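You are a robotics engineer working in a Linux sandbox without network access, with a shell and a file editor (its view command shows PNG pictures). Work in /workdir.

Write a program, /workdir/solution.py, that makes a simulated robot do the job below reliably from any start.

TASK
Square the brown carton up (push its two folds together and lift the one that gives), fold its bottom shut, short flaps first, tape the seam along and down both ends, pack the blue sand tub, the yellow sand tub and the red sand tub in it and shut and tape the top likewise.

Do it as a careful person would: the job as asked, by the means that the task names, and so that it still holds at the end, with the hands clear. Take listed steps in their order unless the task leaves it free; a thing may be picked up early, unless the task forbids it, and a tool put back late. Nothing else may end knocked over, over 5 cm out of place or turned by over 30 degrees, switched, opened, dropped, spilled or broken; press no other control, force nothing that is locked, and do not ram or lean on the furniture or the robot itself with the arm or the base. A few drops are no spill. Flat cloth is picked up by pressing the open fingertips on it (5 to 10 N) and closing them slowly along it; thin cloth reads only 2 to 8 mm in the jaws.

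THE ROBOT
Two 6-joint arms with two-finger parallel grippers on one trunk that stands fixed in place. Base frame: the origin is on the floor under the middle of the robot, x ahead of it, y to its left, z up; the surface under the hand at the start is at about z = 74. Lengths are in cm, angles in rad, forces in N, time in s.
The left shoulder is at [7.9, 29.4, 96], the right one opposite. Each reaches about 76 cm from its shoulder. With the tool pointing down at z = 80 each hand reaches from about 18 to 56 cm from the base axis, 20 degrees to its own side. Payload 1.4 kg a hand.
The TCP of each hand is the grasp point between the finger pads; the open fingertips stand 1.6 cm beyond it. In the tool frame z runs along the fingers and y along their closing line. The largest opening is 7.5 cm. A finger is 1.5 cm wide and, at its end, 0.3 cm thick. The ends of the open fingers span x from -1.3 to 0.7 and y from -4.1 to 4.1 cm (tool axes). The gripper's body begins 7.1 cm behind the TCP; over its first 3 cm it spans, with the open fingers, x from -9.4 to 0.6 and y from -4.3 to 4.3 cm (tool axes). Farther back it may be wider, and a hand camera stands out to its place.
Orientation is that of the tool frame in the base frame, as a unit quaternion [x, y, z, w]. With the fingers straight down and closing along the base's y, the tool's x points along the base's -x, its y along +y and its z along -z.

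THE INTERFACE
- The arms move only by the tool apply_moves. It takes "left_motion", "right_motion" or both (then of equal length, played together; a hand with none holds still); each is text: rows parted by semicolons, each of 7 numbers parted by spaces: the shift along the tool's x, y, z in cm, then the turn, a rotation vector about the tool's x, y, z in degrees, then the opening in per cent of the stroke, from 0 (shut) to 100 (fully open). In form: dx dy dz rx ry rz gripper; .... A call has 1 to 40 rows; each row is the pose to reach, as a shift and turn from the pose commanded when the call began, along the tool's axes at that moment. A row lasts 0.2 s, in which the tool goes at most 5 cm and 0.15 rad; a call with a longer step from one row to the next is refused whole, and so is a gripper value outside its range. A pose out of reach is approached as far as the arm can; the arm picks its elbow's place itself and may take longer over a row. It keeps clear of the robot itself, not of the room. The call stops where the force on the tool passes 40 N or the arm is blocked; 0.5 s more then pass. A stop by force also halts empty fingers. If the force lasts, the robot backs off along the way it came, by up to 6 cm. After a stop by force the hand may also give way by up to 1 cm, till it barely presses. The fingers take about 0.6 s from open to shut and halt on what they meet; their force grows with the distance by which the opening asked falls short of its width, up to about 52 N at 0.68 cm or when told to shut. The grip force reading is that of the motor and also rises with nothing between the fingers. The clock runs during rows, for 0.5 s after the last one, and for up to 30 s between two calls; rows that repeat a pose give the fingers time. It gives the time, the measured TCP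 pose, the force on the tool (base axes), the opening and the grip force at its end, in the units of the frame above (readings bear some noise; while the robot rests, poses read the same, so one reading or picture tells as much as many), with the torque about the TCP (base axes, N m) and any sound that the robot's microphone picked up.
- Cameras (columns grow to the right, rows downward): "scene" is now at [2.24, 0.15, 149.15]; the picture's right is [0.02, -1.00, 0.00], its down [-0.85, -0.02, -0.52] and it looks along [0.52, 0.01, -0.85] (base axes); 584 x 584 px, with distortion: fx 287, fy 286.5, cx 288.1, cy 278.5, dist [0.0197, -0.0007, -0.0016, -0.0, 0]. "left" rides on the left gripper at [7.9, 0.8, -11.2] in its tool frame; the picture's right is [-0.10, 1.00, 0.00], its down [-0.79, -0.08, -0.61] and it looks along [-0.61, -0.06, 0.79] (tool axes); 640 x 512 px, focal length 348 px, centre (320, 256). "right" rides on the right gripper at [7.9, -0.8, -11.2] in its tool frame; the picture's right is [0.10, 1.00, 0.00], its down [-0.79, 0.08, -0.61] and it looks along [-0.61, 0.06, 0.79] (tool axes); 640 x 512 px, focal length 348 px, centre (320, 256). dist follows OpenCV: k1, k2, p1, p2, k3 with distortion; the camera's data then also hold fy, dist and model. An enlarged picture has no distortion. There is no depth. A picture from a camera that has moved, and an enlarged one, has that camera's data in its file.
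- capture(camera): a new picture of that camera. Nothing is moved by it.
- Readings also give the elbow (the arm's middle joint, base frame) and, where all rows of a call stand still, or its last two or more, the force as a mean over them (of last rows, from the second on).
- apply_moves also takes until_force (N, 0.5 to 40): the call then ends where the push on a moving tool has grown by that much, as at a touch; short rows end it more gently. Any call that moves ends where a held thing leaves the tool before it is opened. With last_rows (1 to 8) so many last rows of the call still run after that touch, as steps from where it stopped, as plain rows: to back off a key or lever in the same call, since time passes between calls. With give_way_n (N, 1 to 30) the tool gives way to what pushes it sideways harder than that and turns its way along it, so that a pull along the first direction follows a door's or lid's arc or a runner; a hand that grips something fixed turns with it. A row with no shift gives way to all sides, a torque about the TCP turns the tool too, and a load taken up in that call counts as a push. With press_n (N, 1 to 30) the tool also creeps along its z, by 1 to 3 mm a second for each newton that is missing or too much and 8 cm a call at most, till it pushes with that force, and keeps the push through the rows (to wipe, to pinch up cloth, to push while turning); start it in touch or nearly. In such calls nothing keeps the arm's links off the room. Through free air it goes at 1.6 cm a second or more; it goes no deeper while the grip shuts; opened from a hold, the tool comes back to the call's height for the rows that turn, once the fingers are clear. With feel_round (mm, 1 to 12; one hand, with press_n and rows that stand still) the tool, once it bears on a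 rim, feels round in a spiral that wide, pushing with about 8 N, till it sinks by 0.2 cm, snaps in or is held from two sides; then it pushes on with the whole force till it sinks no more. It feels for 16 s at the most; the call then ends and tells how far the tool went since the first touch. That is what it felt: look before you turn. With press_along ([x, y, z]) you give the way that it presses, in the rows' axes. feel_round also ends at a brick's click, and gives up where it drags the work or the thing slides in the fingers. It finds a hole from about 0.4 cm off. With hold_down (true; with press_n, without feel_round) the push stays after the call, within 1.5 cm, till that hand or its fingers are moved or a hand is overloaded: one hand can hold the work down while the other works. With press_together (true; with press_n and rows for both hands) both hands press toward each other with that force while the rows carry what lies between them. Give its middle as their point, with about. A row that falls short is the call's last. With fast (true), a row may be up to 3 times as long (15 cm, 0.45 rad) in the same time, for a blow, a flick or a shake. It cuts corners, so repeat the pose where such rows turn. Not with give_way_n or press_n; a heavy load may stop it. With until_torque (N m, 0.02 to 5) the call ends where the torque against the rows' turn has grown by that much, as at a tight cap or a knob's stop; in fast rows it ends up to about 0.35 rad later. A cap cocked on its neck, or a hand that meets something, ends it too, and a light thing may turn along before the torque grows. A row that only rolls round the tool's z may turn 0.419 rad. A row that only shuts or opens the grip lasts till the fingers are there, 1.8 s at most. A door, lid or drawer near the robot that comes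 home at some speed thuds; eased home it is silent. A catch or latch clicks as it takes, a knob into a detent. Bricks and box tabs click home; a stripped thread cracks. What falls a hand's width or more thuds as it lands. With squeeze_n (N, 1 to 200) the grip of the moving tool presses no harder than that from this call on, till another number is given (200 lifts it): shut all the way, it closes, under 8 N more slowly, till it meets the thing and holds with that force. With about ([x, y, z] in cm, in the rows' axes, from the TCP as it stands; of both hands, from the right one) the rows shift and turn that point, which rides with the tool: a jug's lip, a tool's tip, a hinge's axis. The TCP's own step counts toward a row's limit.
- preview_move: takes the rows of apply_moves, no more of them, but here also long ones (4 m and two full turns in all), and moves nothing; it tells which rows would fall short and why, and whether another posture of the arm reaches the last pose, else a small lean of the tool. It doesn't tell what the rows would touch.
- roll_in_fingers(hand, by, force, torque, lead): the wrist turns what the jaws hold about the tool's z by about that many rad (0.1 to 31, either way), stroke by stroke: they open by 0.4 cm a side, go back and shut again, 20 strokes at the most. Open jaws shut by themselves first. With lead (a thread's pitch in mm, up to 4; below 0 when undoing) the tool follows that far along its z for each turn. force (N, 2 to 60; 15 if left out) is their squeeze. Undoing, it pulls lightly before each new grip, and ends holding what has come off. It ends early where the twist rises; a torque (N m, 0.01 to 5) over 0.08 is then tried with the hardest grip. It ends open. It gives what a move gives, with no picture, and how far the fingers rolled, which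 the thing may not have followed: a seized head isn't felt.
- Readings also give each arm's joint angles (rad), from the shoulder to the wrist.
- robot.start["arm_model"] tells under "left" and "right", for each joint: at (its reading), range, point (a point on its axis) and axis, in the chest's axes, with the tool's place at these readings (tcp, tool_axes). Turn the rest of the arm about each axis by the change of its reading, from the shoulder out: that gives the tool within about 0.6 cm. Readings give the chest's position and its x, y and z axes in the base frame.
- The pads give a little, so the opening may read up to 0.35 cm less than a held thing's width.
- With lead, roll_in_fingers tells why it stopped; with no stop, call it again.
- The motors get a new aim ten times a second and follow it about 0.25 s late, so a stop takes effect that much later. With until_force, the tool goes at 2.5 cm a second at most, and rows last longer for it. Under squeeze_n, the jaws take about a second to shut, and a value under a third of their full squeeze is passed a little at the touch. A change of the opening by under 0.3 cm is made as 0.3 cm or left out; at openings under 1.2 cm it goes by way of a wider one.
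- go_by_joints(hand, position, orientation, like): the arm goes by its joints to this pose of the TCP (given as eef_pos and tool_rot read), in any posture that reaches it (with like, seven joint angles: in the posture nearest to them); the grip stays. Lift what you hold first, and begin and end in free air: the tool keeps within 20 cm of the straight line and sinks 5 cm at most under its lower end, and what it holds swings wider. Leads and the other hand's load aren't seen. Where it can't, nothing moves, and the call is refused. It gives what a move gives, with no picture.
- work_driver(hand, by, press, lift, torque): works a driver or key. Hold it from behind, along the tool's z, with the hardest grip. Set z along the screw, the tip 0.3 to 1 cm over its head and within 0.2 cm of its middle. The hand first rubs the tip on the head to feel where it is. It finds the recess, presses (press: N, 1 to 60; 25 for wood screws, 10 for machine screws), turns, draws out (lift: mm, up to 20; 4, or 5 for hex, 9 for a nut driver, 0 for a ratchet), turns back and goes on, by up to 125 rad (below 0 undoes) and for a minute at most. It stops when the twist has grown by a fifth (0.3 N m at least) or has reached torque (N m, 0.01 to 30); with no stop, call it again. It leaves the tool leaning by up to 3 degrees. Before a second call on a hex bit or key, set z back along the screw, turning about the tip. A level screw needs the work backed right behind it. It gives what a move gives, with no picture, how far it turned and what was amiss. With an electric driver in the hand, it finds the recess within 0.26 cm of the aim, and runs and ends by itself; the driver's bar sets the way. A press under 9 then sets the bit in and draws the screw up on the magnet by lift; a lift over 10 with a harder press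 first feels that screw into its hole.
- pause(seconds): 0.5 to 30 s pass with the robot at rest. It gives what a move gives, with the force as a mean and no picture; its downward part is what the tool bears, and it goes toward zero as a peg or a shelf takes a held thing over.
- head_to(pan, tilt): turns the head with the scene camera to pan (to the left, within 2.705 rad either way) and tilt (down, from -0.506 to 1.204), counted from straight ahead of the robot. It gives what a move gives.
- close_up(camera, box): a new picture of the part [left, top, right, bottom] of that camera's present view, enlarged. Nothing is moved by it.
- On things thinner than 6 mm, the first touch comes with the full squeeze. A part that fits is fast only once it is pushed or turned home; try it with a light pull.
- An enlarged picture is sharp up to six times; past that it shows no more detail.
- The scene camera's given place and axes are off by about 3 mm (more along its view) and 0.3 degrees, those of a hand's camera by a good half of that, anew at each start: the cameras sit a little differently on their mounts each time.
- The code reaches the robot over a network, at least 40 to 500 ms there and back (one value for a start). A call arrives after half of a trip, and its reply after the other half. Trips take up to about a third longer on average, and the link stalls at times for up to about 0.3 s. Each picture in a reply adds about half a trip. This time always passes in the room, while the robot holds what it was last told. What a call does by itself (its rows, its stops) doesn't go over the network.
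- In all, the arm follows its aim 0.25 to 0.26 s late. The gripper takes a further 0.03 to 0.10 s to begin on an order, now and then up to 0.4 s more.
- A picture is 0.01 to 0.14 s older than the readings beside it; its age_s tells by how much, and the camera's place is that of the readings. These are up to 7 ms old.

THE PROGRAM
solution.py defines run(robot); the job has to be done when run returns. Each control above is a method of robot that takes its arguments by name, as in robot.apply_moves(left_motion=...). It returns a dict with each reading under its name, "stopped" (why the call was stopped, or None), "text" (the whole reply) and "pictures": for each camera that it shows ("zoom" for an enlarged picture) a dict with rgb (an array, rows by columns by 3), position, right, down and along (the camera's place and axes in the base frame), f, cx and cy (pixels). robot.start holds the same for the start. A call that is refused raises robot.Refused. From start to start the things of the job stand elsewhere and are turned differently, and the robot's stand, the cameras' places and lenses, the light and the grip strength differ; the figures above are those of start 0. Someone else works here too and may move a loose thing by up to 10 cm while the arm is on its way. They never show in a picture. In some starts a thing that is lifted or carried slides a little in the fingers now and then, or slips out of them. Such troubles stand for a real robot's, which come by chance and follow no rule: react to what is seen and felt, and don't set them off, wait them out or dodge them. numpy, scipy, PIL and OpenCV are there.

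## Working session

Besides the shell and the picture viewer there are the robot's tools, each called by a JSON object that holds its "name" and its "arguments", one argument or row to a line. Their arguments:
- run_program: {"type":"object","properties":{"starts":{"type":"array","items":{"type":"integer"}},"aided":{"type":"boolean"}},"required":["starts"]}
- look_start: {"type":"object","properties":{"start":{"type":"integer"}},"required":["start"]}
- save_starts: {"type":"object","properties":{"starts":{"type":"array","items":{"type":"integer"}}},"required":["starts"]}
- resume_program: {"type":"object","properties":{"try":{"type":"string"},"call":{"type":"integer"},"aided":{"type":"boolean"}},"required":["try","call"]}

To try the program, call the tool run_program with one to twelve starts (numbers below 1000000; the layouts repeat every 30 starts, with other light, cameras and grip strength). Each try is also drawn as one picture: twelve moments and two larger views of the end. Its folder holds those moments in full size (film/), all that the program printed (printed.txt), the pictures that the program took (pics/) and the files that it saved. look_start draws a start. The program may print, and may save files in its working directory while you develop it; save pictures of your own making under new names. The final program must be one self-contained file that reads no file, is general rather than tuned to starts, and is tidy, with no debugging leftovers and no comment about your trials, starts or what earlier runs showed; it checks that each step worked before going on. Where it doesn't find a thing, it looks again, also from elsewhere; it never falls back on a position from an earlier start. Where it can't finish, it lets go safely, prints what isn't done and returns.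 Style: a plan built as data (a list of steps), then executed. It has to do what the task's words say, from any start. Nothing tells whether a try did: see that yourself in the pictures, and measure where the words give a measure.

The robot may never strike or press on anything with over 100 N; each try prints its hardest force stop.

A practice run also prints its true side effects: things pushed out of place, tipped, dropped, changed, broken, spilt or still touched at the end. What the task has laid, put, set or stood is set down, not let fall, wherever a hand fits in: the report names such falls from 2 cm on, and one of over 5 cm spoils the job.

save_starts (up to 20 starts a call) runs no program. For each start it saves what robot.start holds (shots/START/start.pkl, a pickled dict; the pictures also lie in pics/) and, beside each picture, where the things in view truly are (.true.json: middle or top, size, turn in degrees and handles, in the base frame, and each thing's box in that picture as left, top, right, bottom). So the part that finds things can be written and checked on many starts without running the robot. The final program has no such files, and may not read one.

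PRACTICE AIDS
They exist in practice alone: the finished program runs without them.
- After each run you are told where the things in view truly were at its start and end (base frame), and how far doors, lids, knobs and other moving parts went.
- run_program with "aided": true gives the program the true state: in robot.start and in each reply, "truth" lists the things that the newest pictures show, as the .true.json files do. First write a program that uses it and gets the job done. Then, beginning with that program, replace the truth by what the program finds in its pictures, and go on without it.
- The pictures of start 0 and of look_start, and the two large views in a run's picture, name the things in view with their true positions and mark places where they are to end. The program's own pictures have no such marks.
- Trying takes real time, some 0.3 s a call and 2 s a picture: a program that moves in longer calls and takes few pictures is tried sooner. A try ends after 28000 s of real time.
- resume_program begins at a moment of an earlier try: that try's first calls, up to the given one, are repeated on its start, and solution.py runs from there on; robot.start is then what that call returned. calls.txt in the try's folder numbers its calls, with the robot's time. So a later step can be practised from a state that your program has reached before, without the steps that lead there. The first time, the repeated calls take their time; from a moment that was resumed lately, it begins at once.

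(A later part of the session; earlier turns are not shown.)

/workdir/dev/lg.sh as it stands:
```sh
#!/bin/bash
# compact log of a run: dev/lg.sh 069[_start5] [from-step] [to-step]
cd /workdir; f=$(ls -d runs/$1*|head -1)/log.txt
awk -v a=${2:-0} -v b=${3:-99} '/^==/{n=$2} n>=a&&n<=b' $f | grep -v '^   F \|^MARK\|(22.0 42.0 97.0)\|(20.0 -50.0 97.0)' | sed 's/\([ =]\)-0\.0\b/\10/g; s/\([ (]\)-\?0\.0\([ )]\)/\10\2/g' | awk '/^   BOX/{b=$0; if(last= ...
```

View /workdir/runs/078_start17/film.png

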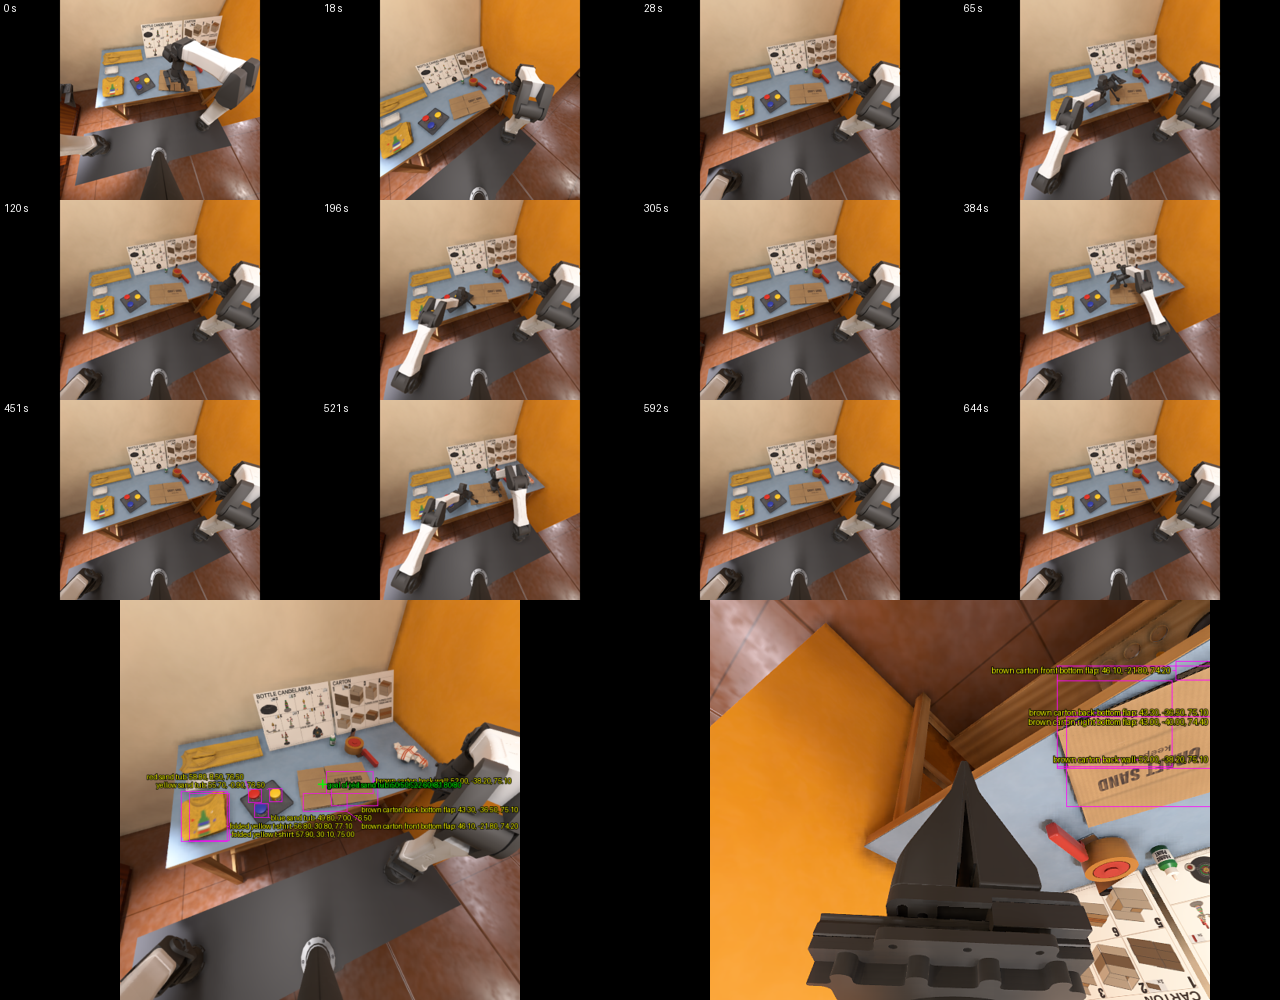

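```bash
cd /workdir && cat src/c_true.py src/d_carton.py
```

```text
# ---------------------------------------------------------------- finding out where the hands truly are

def finger(side, sections):
    return np.array([(x, side * (STROKE / 2 + 0.15 + y), z) for z, back, thick in sections for x in (back, 0.7) for y in (0, thick)])


def landmarks(arm):
    """In tool axes: the hand camera's case and the two open fingertips, and the parts that they grow out of."""
    middle, axes = arm.camera[0] - 1.2 * arm.camera[1][2], arm.camera[1]
    marks = [cuboid(middle, 1.1, axes)] + [finger(side, ((1.6, -0.4, 0.15), (-1.4, -3.7, 1))) for side in (1, -1)]
    stems = [np.vstack([cuboid(middle, 0.6), cuboid(vec(-2, 0, -12.5), 0.7)])]
    return marks, stems + [finger(side, ((-1.2, -3.5, 1), (-5.5, -9, 2.2))) for side in (1, -1)]


def outline_filter(view, arm, q, which):
    """A filter that answers to a landmark's dark outline on a light ground, its corner in the picture, and the share in sight."""
    p, R = arm.fk(q)
    marks, stems = ([view.pixel(p + part @ R.T) for part in parts] for parts in landmarks(arm))
    mark, scale = marks.pop(which), view.scale(p)
    corner = np.floor(mark.min(0) - 0.7 * scale).astype(int)
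    body, rest = np.zeros((2, *np.ceil(mark.max(0) + 0.7 * scale - corner).astype(int)[::-1]), np.uint8)
    paint(body, mark - corner)
    for other in marks + stems:
        paint(rest, other - corner)
    paint_balls(rest, view, np.delete(arm.balls(q), [0, 1, 2, 3, 4, 5, 14, 15, 16], 0) * (1, 1, 1, 0.9), corner)
    whole = cv2.GaussianBlur(body.astype(np.float32), (0, 0), 0.15 * scale) - body
    seen = whole * (cv2.GaussianBlur(rest, (0, 0), 0.1 * scale) < 30)
    outer, inner = np.maximum(seen, 0), np.maximum(-seen, 0)
    return outer / (outer.sum() + 1) - inner / (inner.sum() + 1), corner, np.abs(seen).sum() / np.abs(whole).sum()


def find_landmark(view, light, arm, q, which, reach):
    """The pixel at which a landmark's middle is seen, within reach of where it is expected, or None."""
    pattern, corner, share = outline_filter(view, arm, q, which)
    p, R = arm.fk(q)
    span = int(reach * view.scale(p)) + 2
    size = np.array(pattern.shape[::-1]) + 2 * span
    window = cv2.getRectSubPix(np.clip(light, -0.9, -0.15), tuple(size.tolist()), tuple((corner - span + (size - 1) / 2).tolist()))
    contrast = cv2.GaussianBlur(cv2.matchTemplate(window, pattern, cv2.TM_CCORR), (0, 0), 1)
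    if share < 0.5 or contrast.max() < 0.2:
        return None
    shift = np.array(cv2.minMaxLoc(contrast)[3]) - span
    return view.pixel(p + R @ landmarks(arm)[0][which].mean(0)) + shift


ERROR_SPREAD = np.r_[np.radians([1, 1, 1, 4, 4, 4]), 2, 2, 2, 0.25, 0.25, 0.25]


def fit_arm(arm, shots, touches):
    """Fit the errors of the joint readings to pictures (view, lightness, joint angles) and to touches (joint angles, height).

    Returns how many of the landmarks agree with the fit.
    """
    middles = [mark.mean(0) for mark in landmarks(arm)[0]]
    errors = np.zeros(12)

    def misses(x, sightings):
        arm.dq, arm.dp = x[:6], x[6:9]
        poses = [arm.fk(q) for _, _, q in shots]
        return np.array([(shots[k][0].pixel(poses[k][0] + poses[k][1] @ (middles[which] + x[9:] * (which == 0))) - pixel)
                         / shots[k][0].scale(poses[k][0]) for k, which, pixel in sightings]).reshape(-1, 2)

    def residuals(x, sightings, noise):
        seen = misses(x, sightings).ravel() / noise
        felt = [(lowest_point(arm, q) - z) / noise * 2 for q, z in touches]
        return np.r_[seen, felt, 0.7 * x / ERROR_SPREAD]

    arm.dq, arm.dp = errors[:6], errors[6:9]
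    for reach, marks, noise in ((4, [0], 0.8), (2, [0, 1, 2], 0.4), (0.8, [0, 1, 2], 0.2)):
        found = [(k, which, find_landmark(view, light, arm, q, which, reach)) for k, (view, light, q) in enumerate(shots) for which in marks]
        found = [sighting for sighting in found if sighting[2] is not None]
        errors = least_squares(residuals, errors, loss='soft_l1', x_scale=ERROR_SPREAD, args=(found, noise)).x
        apart = np.linalg.norm(misses(errors, found), axis=1)
    log('   CAL', arm.name, np.round(np.degrees(errors[:6]), 1), np.round(errors[6:], 2), ' '.join('%d.%d:%.2f' % (k, w, a) for (k, w, _), a in zip(found, apart)), [round(lowest_point(arm, q) - z, 2) for q, z in touches])  #DEV
    return int((apart < 0.4).sum())


def lowest_point(arm, q):
    p, R = arm.fk(q)
    return min((p + R @ vec(x, y, 1.6))[2] for x in (-0.4, 0.7) for y in (-0.25, 0.25))


# ---------------------------------------------------------------- squaring and standing the carton

def lies_in_place(job, place, distance, angle):
    box = see_box(job)
    return norm((box.centre - place.centre)[:2]) < distance and abs(box.yaw - place.yaw) < angle


def flat_is_in_place(job):
    return job.stance != FLAT or lies_in_place(job, job.flat, 2.2, 6)


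# Tilts and rolls at which a finger bears with its rough end or back, not with its smooth edge.
GRIPPING_LEANS = ((25, 0), (33, 0), (45, -85), (52, -80), (56, -70))


def slide_flat(job):
    """Press a fingertip of each hand on the flat carton, and draw it to the place where it is squared."""
    if flat_is_in_place(job):
        return
    rig, flat = job.rig, job.box
    rig.left.point = rig.right.point = TIP
    grips = {hand: (on_flat(job, flat, hand) - flat.centre) @ turn(Z, flat.yaw) for hand in HANDS}
    leans = {}

    def place(hand, share):
        centre, yaw = (a + share * (b - a) for a, b in zip(flat, job.flat))
        return centre + turn(Z, yaw) @ grips[hand]

    def tip(hand, share, above=0.0, push=0.0, drag=0.0):
        at, onward = place(hand, share), place(hand, share + 0.1) - place(hand, share - 0.1)
        R = lean(heading(at - rig.arms[hand].points[0]), *leans[hand])
        return Way(at + above * Z, R, 0, drag * onward / max(norm(onward), 0.4) - push * Z)

    for hand, arm in rig.arms.items():
        for leans[hand] in GRIPPING_LEANS:
            if arm.ease([tip(hand, share, above) for share in (0, 1) for above in (0, 4)]) > 0.18:
                break
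        log('   lean', hand, leans[hand], arm.ease([tip(hand, share, above) for share in (0, 1) for above in (0, 4)]))  #DEV
        rig.travel(arm, tip(hand, 0, 4))
    confirm_box(job)
    rig.move(**{hand: [tip(hand, 0), tip(hand, 0, 0, 7)] for hand in HANDS}, step=0.5)
    rig.follow(only=X + Y, **{hand: [tip(hand, share, 0, 7, 1.5) for share in (0.2, 0.4, 0.6, 0.8, 1, 1)] for hand in HANDS})
    rig.move(**{hand: [Way(arm.at(), force=NO_PUSH), Way(arm.at() + 4 * Z)] for hand, arm in rig.arms.items()})
    job.expect(box=job.flat)
    park(job)


def pin_flat(job, place, n):
    """Slide the left fingertips onto the rim by which the lower layer juts out, and press that down."""
    rig, arm = job.rig, job.rig.left
    place = level(place, rig.feel(arm, place + 0.7 * Z) + 0.3)
    rig.follow(only=Z, left=[Way(place + ahead * n, force=NO_PUSH) for ahead in (0, 0, 0.6, 1.2, 1.8, 2.4)])
    rig.move(left=Way(place + 3.2 * n - 1.2 * Z), step=0.5)
    landing = arm.at()
    rig.move(left=Way(landing, force=n - 10 * Z))
    log('   PIN', f1(landing - place), f1(arm.at() - landing))  #DEV
    if (arm.at() - landing)[2] < -1.1:
        raise Trouble('the left finger slipped off the flat carton')


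def square(job):
    """Hold the flat carton down, push its right fold toward the left one and lift it.

    The creases spring back, so the walls are taken well past upright.
    """
    rig, flat = job.rig, see_box(job)
    middle, s, n = level(flat.centre, TABLE), flat.s, flat.n
    R_left = turn(s, -38) @ lean(flat.yaw - 180, 25)
    R_right = turn(n, 40) @ turn(s, -27) @ lean(flat.yaw - 90)
    rig.left.point, rig.right.point = vec(0.7, 0, 1.6), vec(0, -3.75, 1.6)
    pin, fold = middle - 1.5 * s - 14.5 * n, middle - 27.2 * s - 1.5 * n
    rig.travel(rig.left, Way(pin + 6 * Z, R_left, 0))
    rig.travel(rig.right, Way(fold + 6 * Z, R_right, 100))
    confirm_box(job)
    rig.move(left=Way(pin + Z), right=Way(fold + Z), step=2)
    fold = level(fold, rig.feel(rig.right, fold + 0.7 * Z))
    rig.move(right=Way(fold - 0.3 * Z, force=NO_PUSH))
    pin_flat(job, pin, n)
    rig.move(right=Way(fold + 1.7 * s + 0.2 * Z, force=4 * s), step=0.7)
    angles()  #DEV
    if (rig.right.at() - rig.right.goal()) @ s > 1.2:
        raise Trouble('the flat carton slid from under the left finger')
    hinge = middle - HALF_LENGTH * s + 0.5 * Z - 1.5 * n
    rig.right.point = vec(0, -3.75, 1.2)

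    def arc(angle, radius, push):
        out = sin(angle) * Z - cos(angle) * s
        R = R_right @ turn(Y, 15 * np.clip((angle - 70) / 50, 0, 1))
        return Way(hinge + radius * out, R, force=-push * out * max(0, 1 - angle / 90))

    rig.move(right=[arc(a, 14.5, 4) for a in range(5, 91, 5)] + [arc(a, 13.5, 4) for a in range(95, 138, 6)], step=1.5)
    angles()  #DEV
    rig.wait(6)
    rig.move(right=[arc(a, 13.5, 0) for a in range(130, 65, -10)])
    rig.move(left=[Way(force=NO_PUSH), Way(pin - 2.5 * n + 7 * Z)], right=Way(rig.right.goal() + 4 * Z - 4 * s))
    job.expect(LYING, Box(middle + n, flat.yaw))
    park(job)


def is_square(job):
    see_box(job, (FLAT, LYING))
    return job.stance == LYING and abs(job.carton[3] - 90) < 14


def pinch_board(job, arm):
    job.rig.move(**{arm.name: Way(grip=0)}, hold=2)
    if not 0.05 < arm.width < 0.7:
        raise Trouble('the %s hand has missed the flap' % arm.name)


def stand(job, stance):
    """Pinch the upper flap of the lying carton and tumble it onto its far end."""
    if job.stance == stance:
        return
    rig, arm, box, bench = job.rig, job.rig.right, see_box(job), job.bench
    foot = FLAP + 0.15 if stance == BOTTOM_UP else BOARD
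    hinge = box.centre - HALF_HEIGHT * box.n + (HALF_WIDTH + BOARD / 2) * Z
    arm.point = TCP

    def pinch(hinge, tilt, yaw):
        R = lean(yaw - 90, tilt, 90)
        return Way(hinge - 5.5 * R[:, 2] - 5 * toward(yaw), R)

    def tumbled(angle, short=2.0, above=-0.3):
        lever = (HALF_WIDTH + SIDE + BOARD / 2) * Z - (2 * HALF_HEIGHT + foot) * bench.n
        return bench.centre - (SIDE + short) * bench.n + above * Z + turn(bench.s, angle) @ lever

    take = pinch(hinge, 60, box.yaw)
    before = hinge - 6 * box.n - 5 * box.s + Z
    rig.travel(arm, Way(before - 3.5 * box.n + 3 * Z, take.R, 100))
    confirm_box(job)
    rig.move(right=[Way(before), take], step=2)
    pinch_board(job, arm)
    rig.move(right=[pinch(hinge + 6 * Z, 60, box.yaw), pinch(tumbled(55, 2, 3), 20, bench.yaw)], step=2)
    rig.move(right=[pinch(tumbled(a), tilt, bench.yaw) for a, tilt in ((55, 20), (65, 20), (75, 20), (83, 22), (90, 25))]
             + [pinch(tumbled(90, 0, 0), 25, bench.yaw)], step=1.5)
    rig.move(right=Way(grip=60), hold=1)
    rig.move(right=Way(arm.goal() - 6 * arm.aim[1][:, 2]))
    job.expect(stance, bench)
    park(job, 'right')


def is_standing(job, stance):
    see_box(job, (stance, LYING if stance == BOTTOM_UP else LYING_TAPED))
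    return job.stance == stance


# ---------------------------------------------------------------- folding the flaps

def on_flap(box, inward, angle, radius, off):
    """A point on the flap that folds toward inward: so far from its crease, and so far off its outer face."""
    long = abs(inward @ box.n) > 0.5
    crease = box.rim - (HALF_WIDTH + BOARD / 2) * inward if long else box.rim - BOARD * Z - (HALF_LENGTH + BOARD / 2) * inward
    return crease + radius * (sin(angle) * inward + cos(angle) * Z) + off * (sin(angle) * Z - cos(angle) * inward)


def folding_push(inward, angle, radius, stiffness, lag=0):
    """The push that a crease of this stiffness (N m / rad) takes; it yields from about 52 degrees on."""
    size = stiffness * math.radians(np.clip(angle, 0, 52)) / radius * 100
    return size * (cos(angle - lag) * inward - sin(angle - lag) * Z)


def pinch_long_flap(box, flap, along, tilt, angle, radius, grip, force):
    """The left hand's place on the near or the far long flap."""
    side = 1 if flap == FAR else -1
    R = turn(box.s, -side * angle) @ lean(box.yaw - 180, tilt)
    return Way(on_flap(box, -side * box.n, angle, radius, 0) + along * box.s, R, grip, force)


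def spread(job):
    """Bend both long flaps outward, so that the short ones can pass between them."""
    rig, box = job.rig, see_box(job)
    s, n = box.s, box.n
    rig.left.point, rig.right.point = TCP, TIP
    farthest = [on_flap(box, -n, *pose, -0.6) + 4.5 * s for pose in ((20, 10.5), (-35, 6))]
    R_right = max((lean(azimuth, tilt) for tilt in (38, 44) for azimuth in (55, 48, 41)),
                  key=lambda R: rig.right.ease([Way(place, R) for place in farthest]))

    def pinch(angle, radius=6.0, grip=0, stiffness=0.0):
        return pinch_long_flap(box, NEAR, 6.5, 55, angle, radius, grip, folding_push(-n, -angle, radius, stiffness))

    def tip(angle, radius=6.0, stiffness=0.0):
        return Way(on_flap(box, -n, angle, radius, -0.6) + 4.5 * s, R_right, 0, folding_push(n, -angle, radius, stiffness))

    rig.travel(rig.left, pinch(-10, 12, 50))
    confirm_box(job)
    rig.move(left=[pinch(0, 9, 50), pinch(0, 6, 50)], step=2)
    pinch_board(job, rig.left)
    rig.travel(rig.right, tip(20, 10.5))
    rig.move(right=tip(22, 6.5), step=2.5)
    sweep = range(10, -36, -5)
    rig.move(left=[pinch(min(0, a), stiffness=0.45) for a in sweep], right=[tip(a, stiffness=0.5) for a in sweep], step=1, hold=6)
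    angles()  #DEV
    rig.move(left=[pinch(-20), pinch(-8), pinch(-8)], right=[tip(-20), tip(20), tip(20, 10.5)], step=2)
    rig.move(left=[pinch(-8, 6, 50), pinch(-8, 6, 50), pinch(-10, 11, 50)], step=2)
    job.expect(flaps=(-11, -8, *job.flaps[LEFT:]))
    park(job)


def is_spread(job):
    see_box(job, scan=(NEAR, FAR))
    return job.flaps[:LEFT].max() < 3


def fold_short_flaps(job):
    """Push both short flaps in at once, well past shut or down to the tubs, so that they stay down."""
    rig, box = job.rig, see_box(job)
    deepest = 150 if job.stance == BOTTOM_UP else 120
    inward = dict(left=-box.s, right=box.s)
    rig.left.point = rig.right.point = TIP

    def tip(hand, extra, angle, radius, stiffness):
        first, last = dict(left=(lean(box.yaw - 155, 42 + extra), lean(box.yaw - 135, 40 + extra / 3)),
                           right=(lean(55 - extra, 40), lean(box.yaw - 45, 28 + extra / 2)))[hand]
        R = blend(first, last, np.clip((angle - 50) / 60, 0, 1))
        return Way(on_flap(box, inward[hand], angle, radius, 0.8), R, 0, folding_push(inward[hand], angle, radius, stiffness, 12))

    def tips(*poses):
        return {hand: [tip(hand, extras[hand], *pose) for pose in poses] for hand in HANDS}

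    farthest = ((-35, 7.5, 0), (10, 7, 0), (50, 6, 0), (80, 8, 0), (110, 8, 0))
    extras = {hand: max(range(0, 21, 4), key=lambda extra: arm.ease([tip(hand, extra, *pose) for pose in farthest]))
              for hand, arm in rig.arms.items()}
    log('   extras', extras)  #DEV
    for hand, (way,) in tips((-35, 7.5, 0)).items():
        rig.travel(rig.arms[hand], way)
    confirm_box(job)
    rig.move(**tips((-20, 6.6, 0)))
    rig.follow(**tips(*[(a, 6.0, 0.4) for a in range(0, deepest + 1, 10)]))
    angles()  #DEV
    rig.wait(10)
    rig.move(**tips((110, 6.2, 0.2), (85, 6.2, 0), (30, 7, 0), (-35, 7.5, 0)))
    job.expect(flaps=(*job.flaps[:LEFT], 82, 82))
    park(job)


def short_flaps_are_folded(job):
    see_box(job, scan=(LEFT, RIGHT))
    return job.flaps[LEFT:].min() > 62


def tuck_short_flaps(job, box, pinch):
    """Hold both short flaps down with the open right hand, while the left one draws the near flap over them."""
    rig, s, n = job.rig, box.s, box.n
    R = lean(box.yaw, 26, 90)
    rig.right.point = TIP + 3.9 * np.sign(R[:, 1] @ s) * Y
    spot = box.rim + 5.2 * s - 1.6 * n - 1.2 * Z
    above = Way(spot + 14 * Z - 5 * s + 2 * n, turn(s, -20) @ R, 100)
    between = Way(spot + 7 * Z - 2 * s + 0.5 * n, turn(s, -4) @ R)
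    rig.travel(rig.right, above)
    rig.move(right=[between, Way(spot + 3.5 * Z, R), Way(spot, force=-5 * Z)], step=1.5)
    angles()  #DEV
    rig.move(left=pinch(34, 0, 2), swing=0.06)
    angles()  #DEV
    rig.move(right=[Way(spot + 3 * Z, force=NO_PUSH), between, above], step=2)


def fold_long_flap(job, flap):
    """Pinch a long flap by its left end, and keep it folded till its crease has set.

    The second flap is held nearer to its crease, so that the fingers pass the edge of the first.
    """
    rig, arm, box = job.rig, job.rig.left, see_box(job)
    along, radius = (9.5, 4.8) if job.flaps[NEAR + FAR - flap] > 20 else (9.0, 6.2)

    def pinch(angle, grip=0, push=0.0, back=0.0):
        way = pinch_long_flap(box, flap, along, 76, angle, radius, grip, -push * Z)
        return way._replace(p=way.p - back * way.R[:, 2])

    first = max(-5, job.flaps[flap])
    arm.point = TCP
    rig.travel(arm, pinch(first, 55, 0, 7))
    confirm_box(job)
    rig.move(left=pinch(first, 55), step=2)
    pinch_board(job, arm)
    if job.stance == UPRIGHT and job.flaps[:LEFT].max() < 20:
        tuck_short_flaps(job, box, pinch)
        first = 34
    rig.move(left=[pinch(angle, 0, 5) for angle in (0, 15, 30, 45, 60, 75, 84) if angle > first], swing=0.06)
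    rig.wait(8)
    angles()  #DEV
    rig.move(left=[pinch(60, 0, 3), pinch(50), pinch(50, 40), pinch(50, 40), pinch(50, 40, 0, 7)], step=2)
    job.flaps[flap] = 46
    job.expect(flaps=(*job.flaps[:LEFT], 88, 88))
    park(job)


def long_flap_is_folded(job, flap):
    see_box(job, scan=(NEAR, FAR))
    return job.flaps[flap] > 33


# ---------------------------------------------------------------- turning the carton

TAPING_YAW = 131


def carry(job, route, axes):
    """Squeeze the carton's end walls between the two shut hands and take it along a route.

    The route yields the middle between the hands, the yaw and the hands' pitch; axes gives both tools' axes for these two.
    """
    rig, squeeze = job.rig, 5
    rig.left.point = rig.right.point = TIP
    walls = [END + 0.2, END + 0.2]

    def hands(middle, yaw, pitch, gap=0.0, push=0.0, back=0.0):
        return [Way(middle + (wall + gap) * out - back * R[:, 2], R, 0, -push * out)
                for wall, out, R in zip(walls, (toward(yaw), -toward(yaw)), axes(yaw, pitch))]

    def go(*poses, **pace):
        rig.move(*map(list, zip(*poses)), **pace)

    def away(middle, yaw, pitch):
        return hands(middle, yaw, pitch, 2.5, 0, 5)

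    pose = next(route)
    for arm, way in zip(rig.arms.values(), away(*pose)):
        rig.travel(arm, way)
    confirm_box(job)
    go(hands(*pose, 2.5), hands(*pose), hands(*pose, 0, squeeze), step=1.5, hold=2)
    walls[:] = [(arm.at() - pose[0]) @ toward(pose[1]) * side for arm, side in zip(rig.arms.values(), (1, -1))]
    log('   WALLS', np.round(walls, 1))  #DEV
    if abs(sum(walls) - 2 * END) > 3.5:
        raise Trouble('the hands have missed the end walls')
    go(hands(*pose, 0, squeeze))
    for onward in route:
        count = max(1, int(max(abs(onward[1] - pose[1]), abs(onward[2] - pose[2])) / 8))
        go(*[hands(*(a + (b - a) * k / count for a, b in zip(pose, onward)), 0, squeeze) for k in range(1, count + 1)], step=1.2, swing=0.08)
        carton_fit()  #DEV
        pose = onward
    go(hands(*pose), hands(*pose, 2.5), away(*pose), step=2)


def is_turned(job, place):
    return lies_in_place(job, getattr(job, place), 3, 6)


def swivel(job, place):
    """Slide and turn the carton on the table. It slips between the fingers, so what it lags is looked at and made up for."""
    def axes(yaw, pitch):
        s = toward(yaw)
        return lean(yaw - 170, 45, -90), turn(s, -pitch) @ frame(sin(9) * s - cos(9) * Z, toward(yaw - 90))

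    def pose(box):
        return level(box.centre, job.box.centre[2] + 1) - 3 * box.n, box.yaw, np.interp(box.yaw, (90, 142), (35, 61))

    def route(goal):
        yield pose(job.box)
        yield pose(goal)
        job.expect(box=goal)
        yield pose(goal._replace(yaw=goal.yaw + np.clip(goal.yaw - see_box(job).yaw, -7, 6)))
        job.expect(box=goal)

    if not is_turned(job, place):
        carry(job, route(getattr(job, place)), axes)
        park(job)


def against_end(inward, n, splay, pitch):
    """Tool axes that put a finger's rough back on an end wall; the pitch is counted from straight down toward n."""
    return frame(sin(splay) * inward + cos(splay) * (sin(pitch) * n - cos(pitch) * Z), np.cross(Z, n))


def lay_down(job):
    """Tilt the taped carton onto its far edge, draw that edge nearer, and ease the carton over onto a long wall."""
    def axes(yaw, pitch):
        s, n = toward(yaw), toward(yaw - 90)
        return against_end(-s, n, 50, pitch), against_end(s, n, 35, pitch)

    def tilted(edge, yaw, angle, press=0.0):
        lever = turn(toward(yaw), angle) @ ((HALF_HEIGHT + FLAP - 1) * Z - (SIDE + 3) * toward(yaw - 90))
        return edge + lever - press * Z, yaw, 58 - 0.35 * angle

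    box = see_box(job)
    goal = vec(max(51, job.bench.centre[0] + 1), job.bench.centre[1], TABLE)
    first, last = level(box.centre + SIDE * box.n, TABLE), goal - 7 * X
    route = [tilted(first, box.yaw, 0), tilted(first, box.yaw, 18), tilted(last, 90, 22)]
    route += [tilted(last, 90, angle, 0.7) for angle in (35, 48, 60, 72)] + [(goal - X + (SIDE + 3.3) * Z, 90, 35)]
    carry(job, iter(route), axes)
    job.expect(LYING_TAPED, Box(goal + 5 * X, 90), (0, 0, 0, 0))
    park(job)


def is_laid_down(job):
    """Standing, the carton has the same outline either way up; only the tape tells which way it is."""
    job.flaps[:] = 0
    see_box(job, (LYING_TAPED, UPRIGHT))
    if job.stance == UPRIGHT:
        job.expect(BOTTOM_UP, flaps=(90, 90, 90, 90))
        if tape_cover(job)[0] < 0.6:
            job.expect(UPRIGHT, flaps=(0, 0, 0, 0))
    return job.stance != BOTTOM_UP
```

```bash
cd /workdir && cat src/e_pack.py src/dev.py; ls runs/078_start17/pics | head -30; W=260 dev/lg.sh 078_start17 3 3 | head -40
```

```text
# ---------------------------------------------------------------- packing

PAD = vec(-0.5, 0, 0.4)
BELOW_LID = 1.0
UNFIT, EASY = -1.3, 0.5

# The hand is nearly as long as the carton's opening, so it leans for the two outer places.
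Slot = namedtuple('Slot', 'along across azimuth tilt')
SLOTS = dict(blue=Slot(0.1, 0.4, 0, 0), yellow=Slot(6.7, -1, 0, 38), red=Slot(-6.7, -1.2, -165, 38))


def at_tub(lid, R, above=0.0, grip=None):
    return Way(lid + (above - BELOW_LID) * Z, R, grip)


def in_the_way(job, colour):
    return {name: block for name, block in job.rig.blocks.items() if name not in (colour, 'tray', 'table')}


def tub_grasp(job, arm, colour, lid, tilt):
    """The merit of the best tool axes with this tilt for a tub whose lid is at this place, and those axes.

    Below 0 the fingers brush another tub or the arm is near a limit; UNFIT cannot be done at all.
    """
    blocks = in_the_way(job, colour)
    bearing = heading(lid - arm.points[0])

    def merit(R):
        q, margin = arm.solve(at_tub(lid, R).p - R @ PAD, R)
        if margin < 0.05:
            return UNFIT
        margin = min(margin, arm.ik(at_tub(lid, R, 6).p - R @ PAD, R, q)[1])
        balls = arm.balls(q, 100)
        gaps = [(block.gap(balls).min(), name in COLOURS) for name, block in blocks.items()]
        return max(UNFIT, min(3, (margin - 0.15) * 8, *(gap - 0.3 if soft or gap > 0.3 else UNFIT for gap, soft in gaps)))

    options = [lean(bearing + off, tilt) for off in sorted(range(-90, 91, 15), key=abs)]
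    return max(((merit(R), R) for R in options), key=lambda option: option[0])


def take_tub(job, arm, colour, lid, R):
    """Come over a tub, centre the fingers on it by the hand's own camera, and lift it."""
    rig = job.rig
    arm.point = PAD
    rig.travel(arm, at_tub(lid, R, 6, 100))
    view = rig.look(arm.name)
    seen = find_lid(view, getattr(Colours(view, job.table), colour), lid[2], *(lid[:2, None] + (-7, 7)))
    log('   HAND', colour, None if seen is None else f1(seen - lid))  #DEV
    if seen is None or norm(seen - lid) > 2:
        raise Trouble('the %s tub has been moved' % colour)
    rig.move(**{arm.name: [at_tub(seen, R, 3.5), at_tub(seen, R)]}, step=1.5)
    rig.move(**{arm.name: Way(grip=0)}, hold=2)
    if not 4 < arm.width < 5.8:
        raise Trouble('the %s hand has missed the %s tub' % (arm.name, colour))
    del rig.blocks[colour]
    arm.take(1.0, PAD, np.array([[*(PAD - (TUB_HEIGHT / 2 - BELOW_LID) * R[2]), 3.1]]), partial(set_tub_down, job, arm, colour, seen, R))
    rig.move(**{arm.name: at_tub(seen, R, 6)}, step=1.5)


def set_tub_down(job, arm, colour, lid, R):
    rig = job.rig
    rig.travel(arm, at_tub(lid, R, 5))
    rig.move(**{arm.name: at_tub(lid, R, -0.3)}, step=1)
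    arm.release()
    rig.move(**{arm.name: Way(grip=100)}, hold=2)
    rig.move(**{arm.name: at_tub(lid, R, 6)})
    rig.blocks[colour] = tub_block(lid)


def passing_places(job, colour, tilt):
    """Free places for a tub that the right hand may reach with this tilt: the best few on either side of the carton."""
    places = []
    for x, y in product(np.arange(job.edge + 3.5, 52, 2), range(-46, 11, 2)):
        ball = np.array([[x, y, TABLE, TUB_RADIUS]])
        inside = on_tray(job, ball[0, :3], 4.5)
        room = min(block.gap(ball).min() for block in in_the_way(job, colour).values())
        far = norm((ball[0, :3] - job.rig.right.points[0])[:2])
        if (inside or job.rig.blocks['tray'].gap(ball)[0] > 1.2) and room > 2 and far < 49 + 0.35 * tilt:
            places.append((0.2 * math.hypot(x - 38, y) - 0.5 * min(room, 7), vec(x, y, TABLE + TUB_HEIGHT + TRAY_FLOOR * inside)))
    places = [place for _, place in sorted(places, key=lambda p: p[0])]
    return [p for p in places if p[1] > job.box.centre[1]][:10] + [p for p in places if p[1] < job.box.centre[1]][:10]


def best_pass(job, colour, takes, onward_tilt):
    """The merit of the best way to put a tub where the right hand can take it with this tilt, and that way."""
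    best, choice = UNFIT, None
    enough = min(1.5, max(merit for _, _, merit, _ in takes))
    for place in passing_places(job, colour, onward_tilt):
        if best >= enough:
            break
        onward = tub_grasp(job, job.rig.right, colour, place, onward_tilt)[0]
        for arm, tilt, merit, take in takes:
            if min(onward, merit) > best:
                other, put = tub_grasp(job, arm, colour, place, tilt)
                if other > best:
                    best, choice = min(onward, merit, other), (arm, take, place, put)
    return best, choice


def fetch_tub(job, colour):
    """Get a tub into the right hand, with the tilt for its slot. Where that is not easy, it is first put elsewhere."""
    right, tilt = job.rig.right, SLOTS[colour].tilt
    for passes in range(3):
        lid = see_tub(job, colour)
        direct, R = tub_grasp(job, right, colour, lid, tilt)
        log('   direct', colour, direct)  #DEV
        merit = UNFIT
        if direct < EASY - passes:
            takes = [(arm, t, *tub_grasp(job, arm, colour, lid, t)) for arm in job.rig.arms.values() for t in (20, 35, 5, 50)]
            merit, choice = best_pass(job, colour, takes, tilt)
            if max(merit, direct) == UNFIT:
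                merit, choice = best_pass(job, colour, takes, 35)
        if max(merit, direct) == UNFIT:
            break
        if direct >= merit:
            return take_tub(job, right, colour, lid, R)
        arm, take, place, put = choice
        log('   pass', colour, arm.name, f1(lid), f1(place), merit)  #DEV
        take_tub(job, arm, colour, lid, take)
        set_tub_down(job, arm, colour, place, put)
        park(job, arm.name)
    raise Trouble('the right hand cannot take the %s tub' % colour)


def pack(job, colour):
    """Set a tub down in the carton."""
    rig, arm, slot = job.rig, job.rig.right, SLOTS[colour]
    box = see_box(job)
    for other in COLOURS[COLOURS.index(colour) + 1:]:
        see_tub(job, other)
    fetch_tub(job, colour)

    def inside(height, shift=0.0, forward=0):
        place = level(box.centre + (slot.along + shift) * box.s + slot.across * box.n, TABLE + 2 * BOARD + TUB_HEIGHT)
        return at_tub(place, turn(box.s, -forward) @ lean(box.yaw + slot.azimuth, slot.tilt), height)

    aside = 0 if slot.tilt else 1
    way = [inside(20, -2.3 * aside - 0.4 * slot.along, 15), inside(14, -2.3 * aside, 8), inside(6.3, -2.3 * aside),
           inside(5.3, 0.4 * aside), inside(2.5, 0.4 * aside)]
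    rig.travel(arm, way[0])
    confirm_box(job)
    rig.move(right=way[1:], step=1.5)
    rig.move(right=inside(-0.3), step=0.8)
    carton_fit()  #DEV
    arm.release()
    rig.move(right=Way(grip=88), hold=2)
    rig.move(right=way[::-1], step=2)
    park(job, 'right')
    log('   TUB', TRUTH.get(colour + ' sand tub', {}).get('centre'), TRUTH.get(colour + ' sand tub', {}).get('tilt'))  #DEV


def is_packed(job, colour):
    """A tub is in the carton if it is seen there, or if it is hidden by the near wall and nowhere else."""
    box = see_box(job)
    view, colours, _ = glance(job, box.rim, 16)
    opening = silhouette(view, [cuboid(box.rim + FLAP * Z, (HALF_LENGTH, HALF_WIDTH, 0), turn(Z, box.yaw).T)]) > 0
    area = (getattr(colours, colour) & opening).sum() / view.scale(box.rim) ** 2
    log('   PACKED', colour, '%.1f' % area)  #DEV
    if area > 1.5:
        return True
    try:
        see_tub(job, colour)
    except Trouble:
        return True
    return False


# ---------------------------------------------------------------- DEV
import pickle, os, sys, traceback
LOG = open('log.txt', 'a', buffering=1) if __name__ != 'lib' else sys.stdout
TRUTH = {}
DEV = dict(quiet=0, time=0, margin=9)


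def log(*a):
    print(*a, file=LOG)


def dev_start(start):
    if 'arm_model' not in start:
        start = dict(start, arm_model=ARM0)
        start.setdefault('chest position', [0, 0, 96])
    if not all(h in start.get('pictures', {}) for h in HANDS):
        d = dict(rgb=0, position=[0, 0, 0], right=X, down=Y, along=Z, f=1, cx=0, cy=0)
        start = dict(start, pictures=dict(left=d, right=d))
    return start


def dev_read(rig, r):
    DEV['time'] = r.get('time', DEV['time']); DEV['rig'] = rig
    for x in r.get('truth') or []:
        TRUTH[x['name']] = x
    DEV['heard'] = ''.join(l[7:] for l in r.get('text', '').split('\n') if l.startswith('heard:'))
    if r.get('truth'): DEV['fresh'] = {x['name']: x for x in r['truth']}


def dev_row(arm, q, margin):
    if margin < DEV['margin']:
        DEV['margin'] = margin; DEV['margin_q'] = (arm.name[0], np.round(q, 2).tolist(), f1(arm.fk(q)[0]))


def dev_closest(arm, p, fit):
    a = math.degrees(norm(fit.fun[3:]) / 5)
    if a > DEV.get('bent', (0,))[0]: DEV['bent'] = (round(a, 1), arm.name[0], f1(p), np.round(fit.x, 2).tolist())


def f1(v):
    return '(' + ' '.join('%.1f' % x for x in v) + ')'


def dev_moved(rig, part, r):
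    extra = [l for l in r['text'].split('\n') if l and not l.startswith(('time', 'stops so far', 'stopped in', 'left_', 'right_', 'chest', 'head', 'left joints', 'right joints', 'truth'))]
    if not DEV['quiet'] or r['stopped'] or any(not e.startswith('heard') for e in extra):
        log('t%.0f' % r['time'], *['%s %s e%s%s w%.1f' % (a.name[0], f1(a.goal()), f1(a.at() - a.goal()), ' F' + f1(a.force) + 'lag' + f1(a.command[0] - a.chain(a.q)[0]) if a.force.any() else '', a.width) for a in part], r['stopped'] or '', *extra)


def dev_follow(rig, ways, row, extras):
    if not DEV.get('dry'):
        log('   F', *['%s miss %s extra %s' % (h[0], f1(w.p - rig.arms[h].at()), f1(extras[h])) for h, w in zip(ways, row)])


def angles():
    if not TRUTH: return
    ab = lambda n: ''.join(w[0].upper() if w == 'back' else w[0] for w in n.split()[2:])
    c = TRUTH.get('brown carton', {})
    log('   ANG', ' '.join('%s=%.0f' % (ab(n), t['now']) for n, t in sorted(TRUTH.items()) if 'now' in t), c.get('centre'), c.get('yaw'), c.get('tilt'))


def dev_trouble(e):
    log('TROUBLE', e, [(f.name, f.lineno) for f in traceback.extract_tb(e.__traceback__)][1:])
    log('   BENT', *DEV.pop('bent', ()))
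    if DEV.get('dry'): raise RuntimeError(e)
    DEV['quiet'] = 0
    try: DEV['rig'].zoom(vec(48, -22, 84), 32); angles()
    except Exception: pass


def mark(job, name):
    rig = job.rig
    log('MARK', name, DEV['time'])
    if DEV.get('bent', (0,))[0] > 1: log('   BENT', *DEV['bent'])
    DEV['bent'] = (0,)
    st = dict(job={k: v for k, v in job.__dict__.items() if k != 'rig'}, blocks=rig.blocks,
              arms={h: {k: getattr(a, k) for k in 'camera dq dp point command aim grip force q'.split()} for h, a in rig.arms.items()})
    def plain(x):
        if isinstance(x, dict): return {k: plain(v) for k, v in x.items()}
        if isinstance(x, View): return None
        if isinstance(x, tuple) and hasattr(x, '_fields'): return ('NT', type(x).__name__, [plain(v) for v in x])
        if isinstance(x, list): return [plain(v) for v in x]
        return x
    with open('state_%s.pkl' % name, 'wb') as f:
        pickle.dump((DEV['time'], pickle.dumps(plain(st))), f)
    return name == STOP


def resume(job):
    if 'RESUME' not in globals():
        return 0
    def rich(x):
        if isinstance(x, dict): return {k: rich(v) for k, v in x.items()}
        if isinstance(x, tuple) and len(x) == 3 and isinstance(x[0], str) and x[0] == 'NT': return globals()[x[1]](*[rich(v) for v in x[2]])
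        if isinstance(x, list): return [rich(v) for v in x]
        return x
    st = rich(pickle.loads(RESUME))
    job.__dict__.update(st['job']); job.rig.blocks = st['blocks']
    for h, d in st['arms'].items():
        job.rig.arms[h].__dict__.update(d)
    job.rig.face(*HEAD_POSES[0])
    return int(RESUME_AT) + 1


ARM0 = {'left': {'at': [0.32498, 0.30177, 0.0, 1.58598, 1.25926, 1.56957, 0.32655], 'range': [[-2.58309, 3.01942], [-1.53589, 2.05949], [0.0, 0.0], [0.03491, 3.05433], [-1.53589, 1.53589], [0.03491, 3.10669], [-2.05949, 2.05949]], 'point': [[6.0, 30.0, -4.09], [7.89, 29.36, 0.0], [7.89, 29.36, 0.0], [15.33, 26.85, 25.21], [39.16, 18.82, 23.27], [42.87, 17.58, 15.85], [39.11, 18.84, 12.34]], 'axis': [[0.0, 0.0, -1.0], [0.3194, 0.9476, 0.0], [0.0, 0.0, 0.0], [0.3194, 0.9476, 0.0], [0.3194, 0.9476, 0.0], [0.9476, -0.3193, -0.0055], [0.0055, -0.0006, 1.0]], 'slides': [False, False, False, False, False, False, False], 'tcp': [34.63, 18.84, -0.74], 'tool_axes': [[-1.0, -0.0014, 0.0055], [-0.0014, 1.0, 0.0006], [-0.0055, 0.0006, -1.0]]}, 'right': {'at': [0.59376, 0.36722, 0.0, 1.49767, 1.27531, 1.56678, 0.59446], 'range': [[-2.58309, 3.01942], [-1.53589, 2.05949], [0.0, 0.0], [0.03491, 3.05433], [-1.53589, 1.53589], [0.03491, 3.10669], [-2.05949, 2.05949]], 'point': [[6.0, -30.0, -4.09], [7.66, -28.88, 0.0], [7.66, -28.88, 0.0], [15.51, -23.58, 24.64], [36.39, -9.48, 23.28], [39.67, -7.27, 15.89], [36.39, -9.47, 12.35]], 'axis': [[0.0, 0.0, 1.0], [-0.5595, 0.8288, 0.0], [0.0, 0.0, 0.0], [-0.5595, 0.8288, 0.0], [-0.5595, 0.8288, 0.0], [-0.8288, -0.5595, -0.0015], [-0.001, 0.0042, -1.0]], 'slides': [False, False, False, False, False, False, False], 'tcp': [31.98, -9.41, -0.74], 'tool_axes': [[-1.0, 0.0007, 0.001], [0.0007, 1.0, 0.0042], [-0.001, 0.0042, -1.0]]}}
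000_left.json
000_left.png
000_right.json
000_right.png
000_scene.json
000_scene.png
005_scene.json
005_scene.png
006_scene.json
006_scene.png
007_scene.json
007_scene.png
008_scene.json
008_scene.png
009_scene.json
009_scene.png
011_scene.json
011_scene.png
012_scene.json
012_scene.png
014_scene.json
014_scene.png
015_scene.json
015_scene.png
017_scene.json
017_scene.png
018_zoom.json
018_zoom.png
019_scene.json
019_scene.png
== 3 slide the flat carton into reach
   lean left (45, -85) 0.2
t460 l (54.3 -16.2 78.9) e(0.3 0.3 0.8) w0.0 
   lean right (25, 0) 0.2
t465 r (49.6 -36.7 79.2) e(0 -0.1 -0.2) w0.0 
   CONFIRM (-0.1 0 -0.1 0.4) misfit 0.03 gain 0.00
t470 l (54.3 -16.2 74.9) e(0 0.7 0) F(0 0.0 -7.0)lag(-3.6 2.7 -6.7) w0.0 r (49.6 -36.7 75.2) e(0 -0.2 0.3) F(0 0.0 -7.0)lag(-2.8 0.6 -2.6) w0.0 
t472 l (54.4 -15.7 74.9) e(0.4 -0.2 0.7) F(0.5 1.4 -7.0)lag(-3.5 4.6 -7.6) w0.0 r (50.7 -36.4 75.2) e(-1.0 -0.5 0.6) F(1.4 0.5 -7.0)lag(-0.7 1.1 -2.5) w0.0 stopped in row 2 (left hand): the arm was blocked; the commanded pose is now the measured one
t473 l (54.4 -15.7 74.9) e(0.5 -0.2 0.8) F(0.5 1.4 -7.0)lag(-3.5 4.5 -7.7) w0.0 r (50.7 -36.4 75.2) e(-1.0 -0.5 0.6) F(1.4 0.5 -7.0)lag(-0.7 1.1 -2.5) w0.0 stopped in row 2 (left hand): the arm was blocked; the commanded pose is now the measured one
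t475 l (54.4 -15.7 74.9) e(0.5 -0.1 0.8) F(0.5 1.4 -7.0)lag(-3.6 4.4 -7.6) w0.0 r (50.7 -36.4 75.2) e(-1.0 -0.7 0.6) F(1.4 0.5 -7.0)lag(-0.7 1.2 -2.5) w0.0 stopped in row 2 (left hand): the arm was blocked; the commanded pose is now the measured one
TROUBLE a move was stopped: stopped in row 2 (left hand): the arm was blocked; the commanded pose is now the measured one [('slide_flat', 1272), ('follow', 347), ('move', 340), ('play', 418), ('play', 418), ('play', 417)]
   BENT 0
   ANG Bbf=0 Btf=0 Bw=178 fbf=0 ftf=0 lbf=0 ltf=0 lw=2 rbf=0 [54.6, -23.5, 74.2] -102.0 0
t478 l (54.8 -16.3 78.1) e(-0.5 0.9 -1.5) w0.0 
t479 l (54.0 -15.5 80.4) e(-0.6 0.8 -1.7) w0.0 
t480 r (49.3 -37.2 78.3) e(0 0.2 -0.6) w0.0 
   BOX flat (54.7 -23.5 77.6 3.1 0 0.0 0 0.0) misfit 0.02 err (0.1 0 0.1) yaw 0.1 skew 2
   ANG Bbf=0 Btf=0 Bw=178 fbf=0 ftf=0 lbf=0 ltf=0 lw=2 rbf=0 [54.6, -23.5, 74.2] -102.0 0
FAILED 3 slide the flat carton into reach
== 3 slide the flat carton into reach
   lean left (45, -85) 0.2
t504 l (54.2 -16.2 78.9) e(-0.5 0.8 -0.8) w0.0 
   lean right (25, 0) 0.2
t509 r (49.7 -36.7 79.2) e(-0.1 0.1 -0.2) w0.0 
   CONFIRM (0 -0.1 0 0.2) misfit 0.03 gain 0.00
t514 l (54.2 -16.2 74.9) e(-0.1 0.4 0.4) F(0 0.0 -7.0)lag(-3.4 2.9 -7.1) w0.0 r (49.7 -36.7 75.2) e(0.6 0.1 0.7) F(0 0.0 -7.0)lag(-3.4 0.3 -3.0) w0.0 stopped in row 13 (left hand): the arm was blocked; the commanded pose is now the measured one
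t516 l (54.2 -16.2 74.9) e(-0.3 0.7 0) F(0 0.0 -7.0)lag(-3.3 2.7 -6.8) w0.0 r (49.7 -36.7 75.2) e(0.2 0 0.3) F(0 0.0 -7.0)lag(-3.0 0.4 -2.6) w0.0 
t520 l (55.3 -15.0 74.9) e(-0.8 -0.8 0.5) F(0.5 1.4 -7.0)lag(-2.3 5.0 -7.4) w0.0 r (54.9 -35.2 75.2) e(-4.8 -1.5 0.5) F(1.4 0.5 -7.0)lag(2.7 2.1 -2.8) w0.0 stopped in row 3 (left hand): the arm was blocked; the commanded pose is now the measured one
TROUBLE a move was stopped: stopped in row 3 (left hand): the arm was blocked; the commanded pose is now the measured one [('slide_flat', 1272), ('follow', 347), ('move', 340), ('play', 417)]
   BENT
   ANG Bbf=0 Btf=0 Bw=178 fbf=0 ftf=0 lbf=0 ltf=0 lw=2 rbf=0 [54.7, -23.5, 74.2] -102.0 0
t523 l (54.3 -16.3 77.8) e(-0.3 0.8 -1.0) w0.0 
t524 l (53.6 -15.5 80.0) e(-0.3 0.7 -1.2) w0.0 
t526 r (49.8 -36.8 78.1) e(0.2 0.3 -0.6) w0.0 
   BOX flat (54.8 -23.5 77.6 2.9 0 0.0 0 0.0) misfit 0.02 err (0.2 0 0.1) yaw -0.1 skew 2
   ANG Bbf=0 Btf=0 Bw=178 fbf=0 ftf=0 lbf=0 ltf=0 lw=2 rbf=0 [54.7, -23.5, 74.2] -102.0 0
FAILED 3 slide the flat carton into reach
== 3 slide the flat carton into reach
   lean left (45, -85) 0.2
t550 l (54.3 -16.3 78.9) e(0.4 0.2 0.6) w0.0 
```

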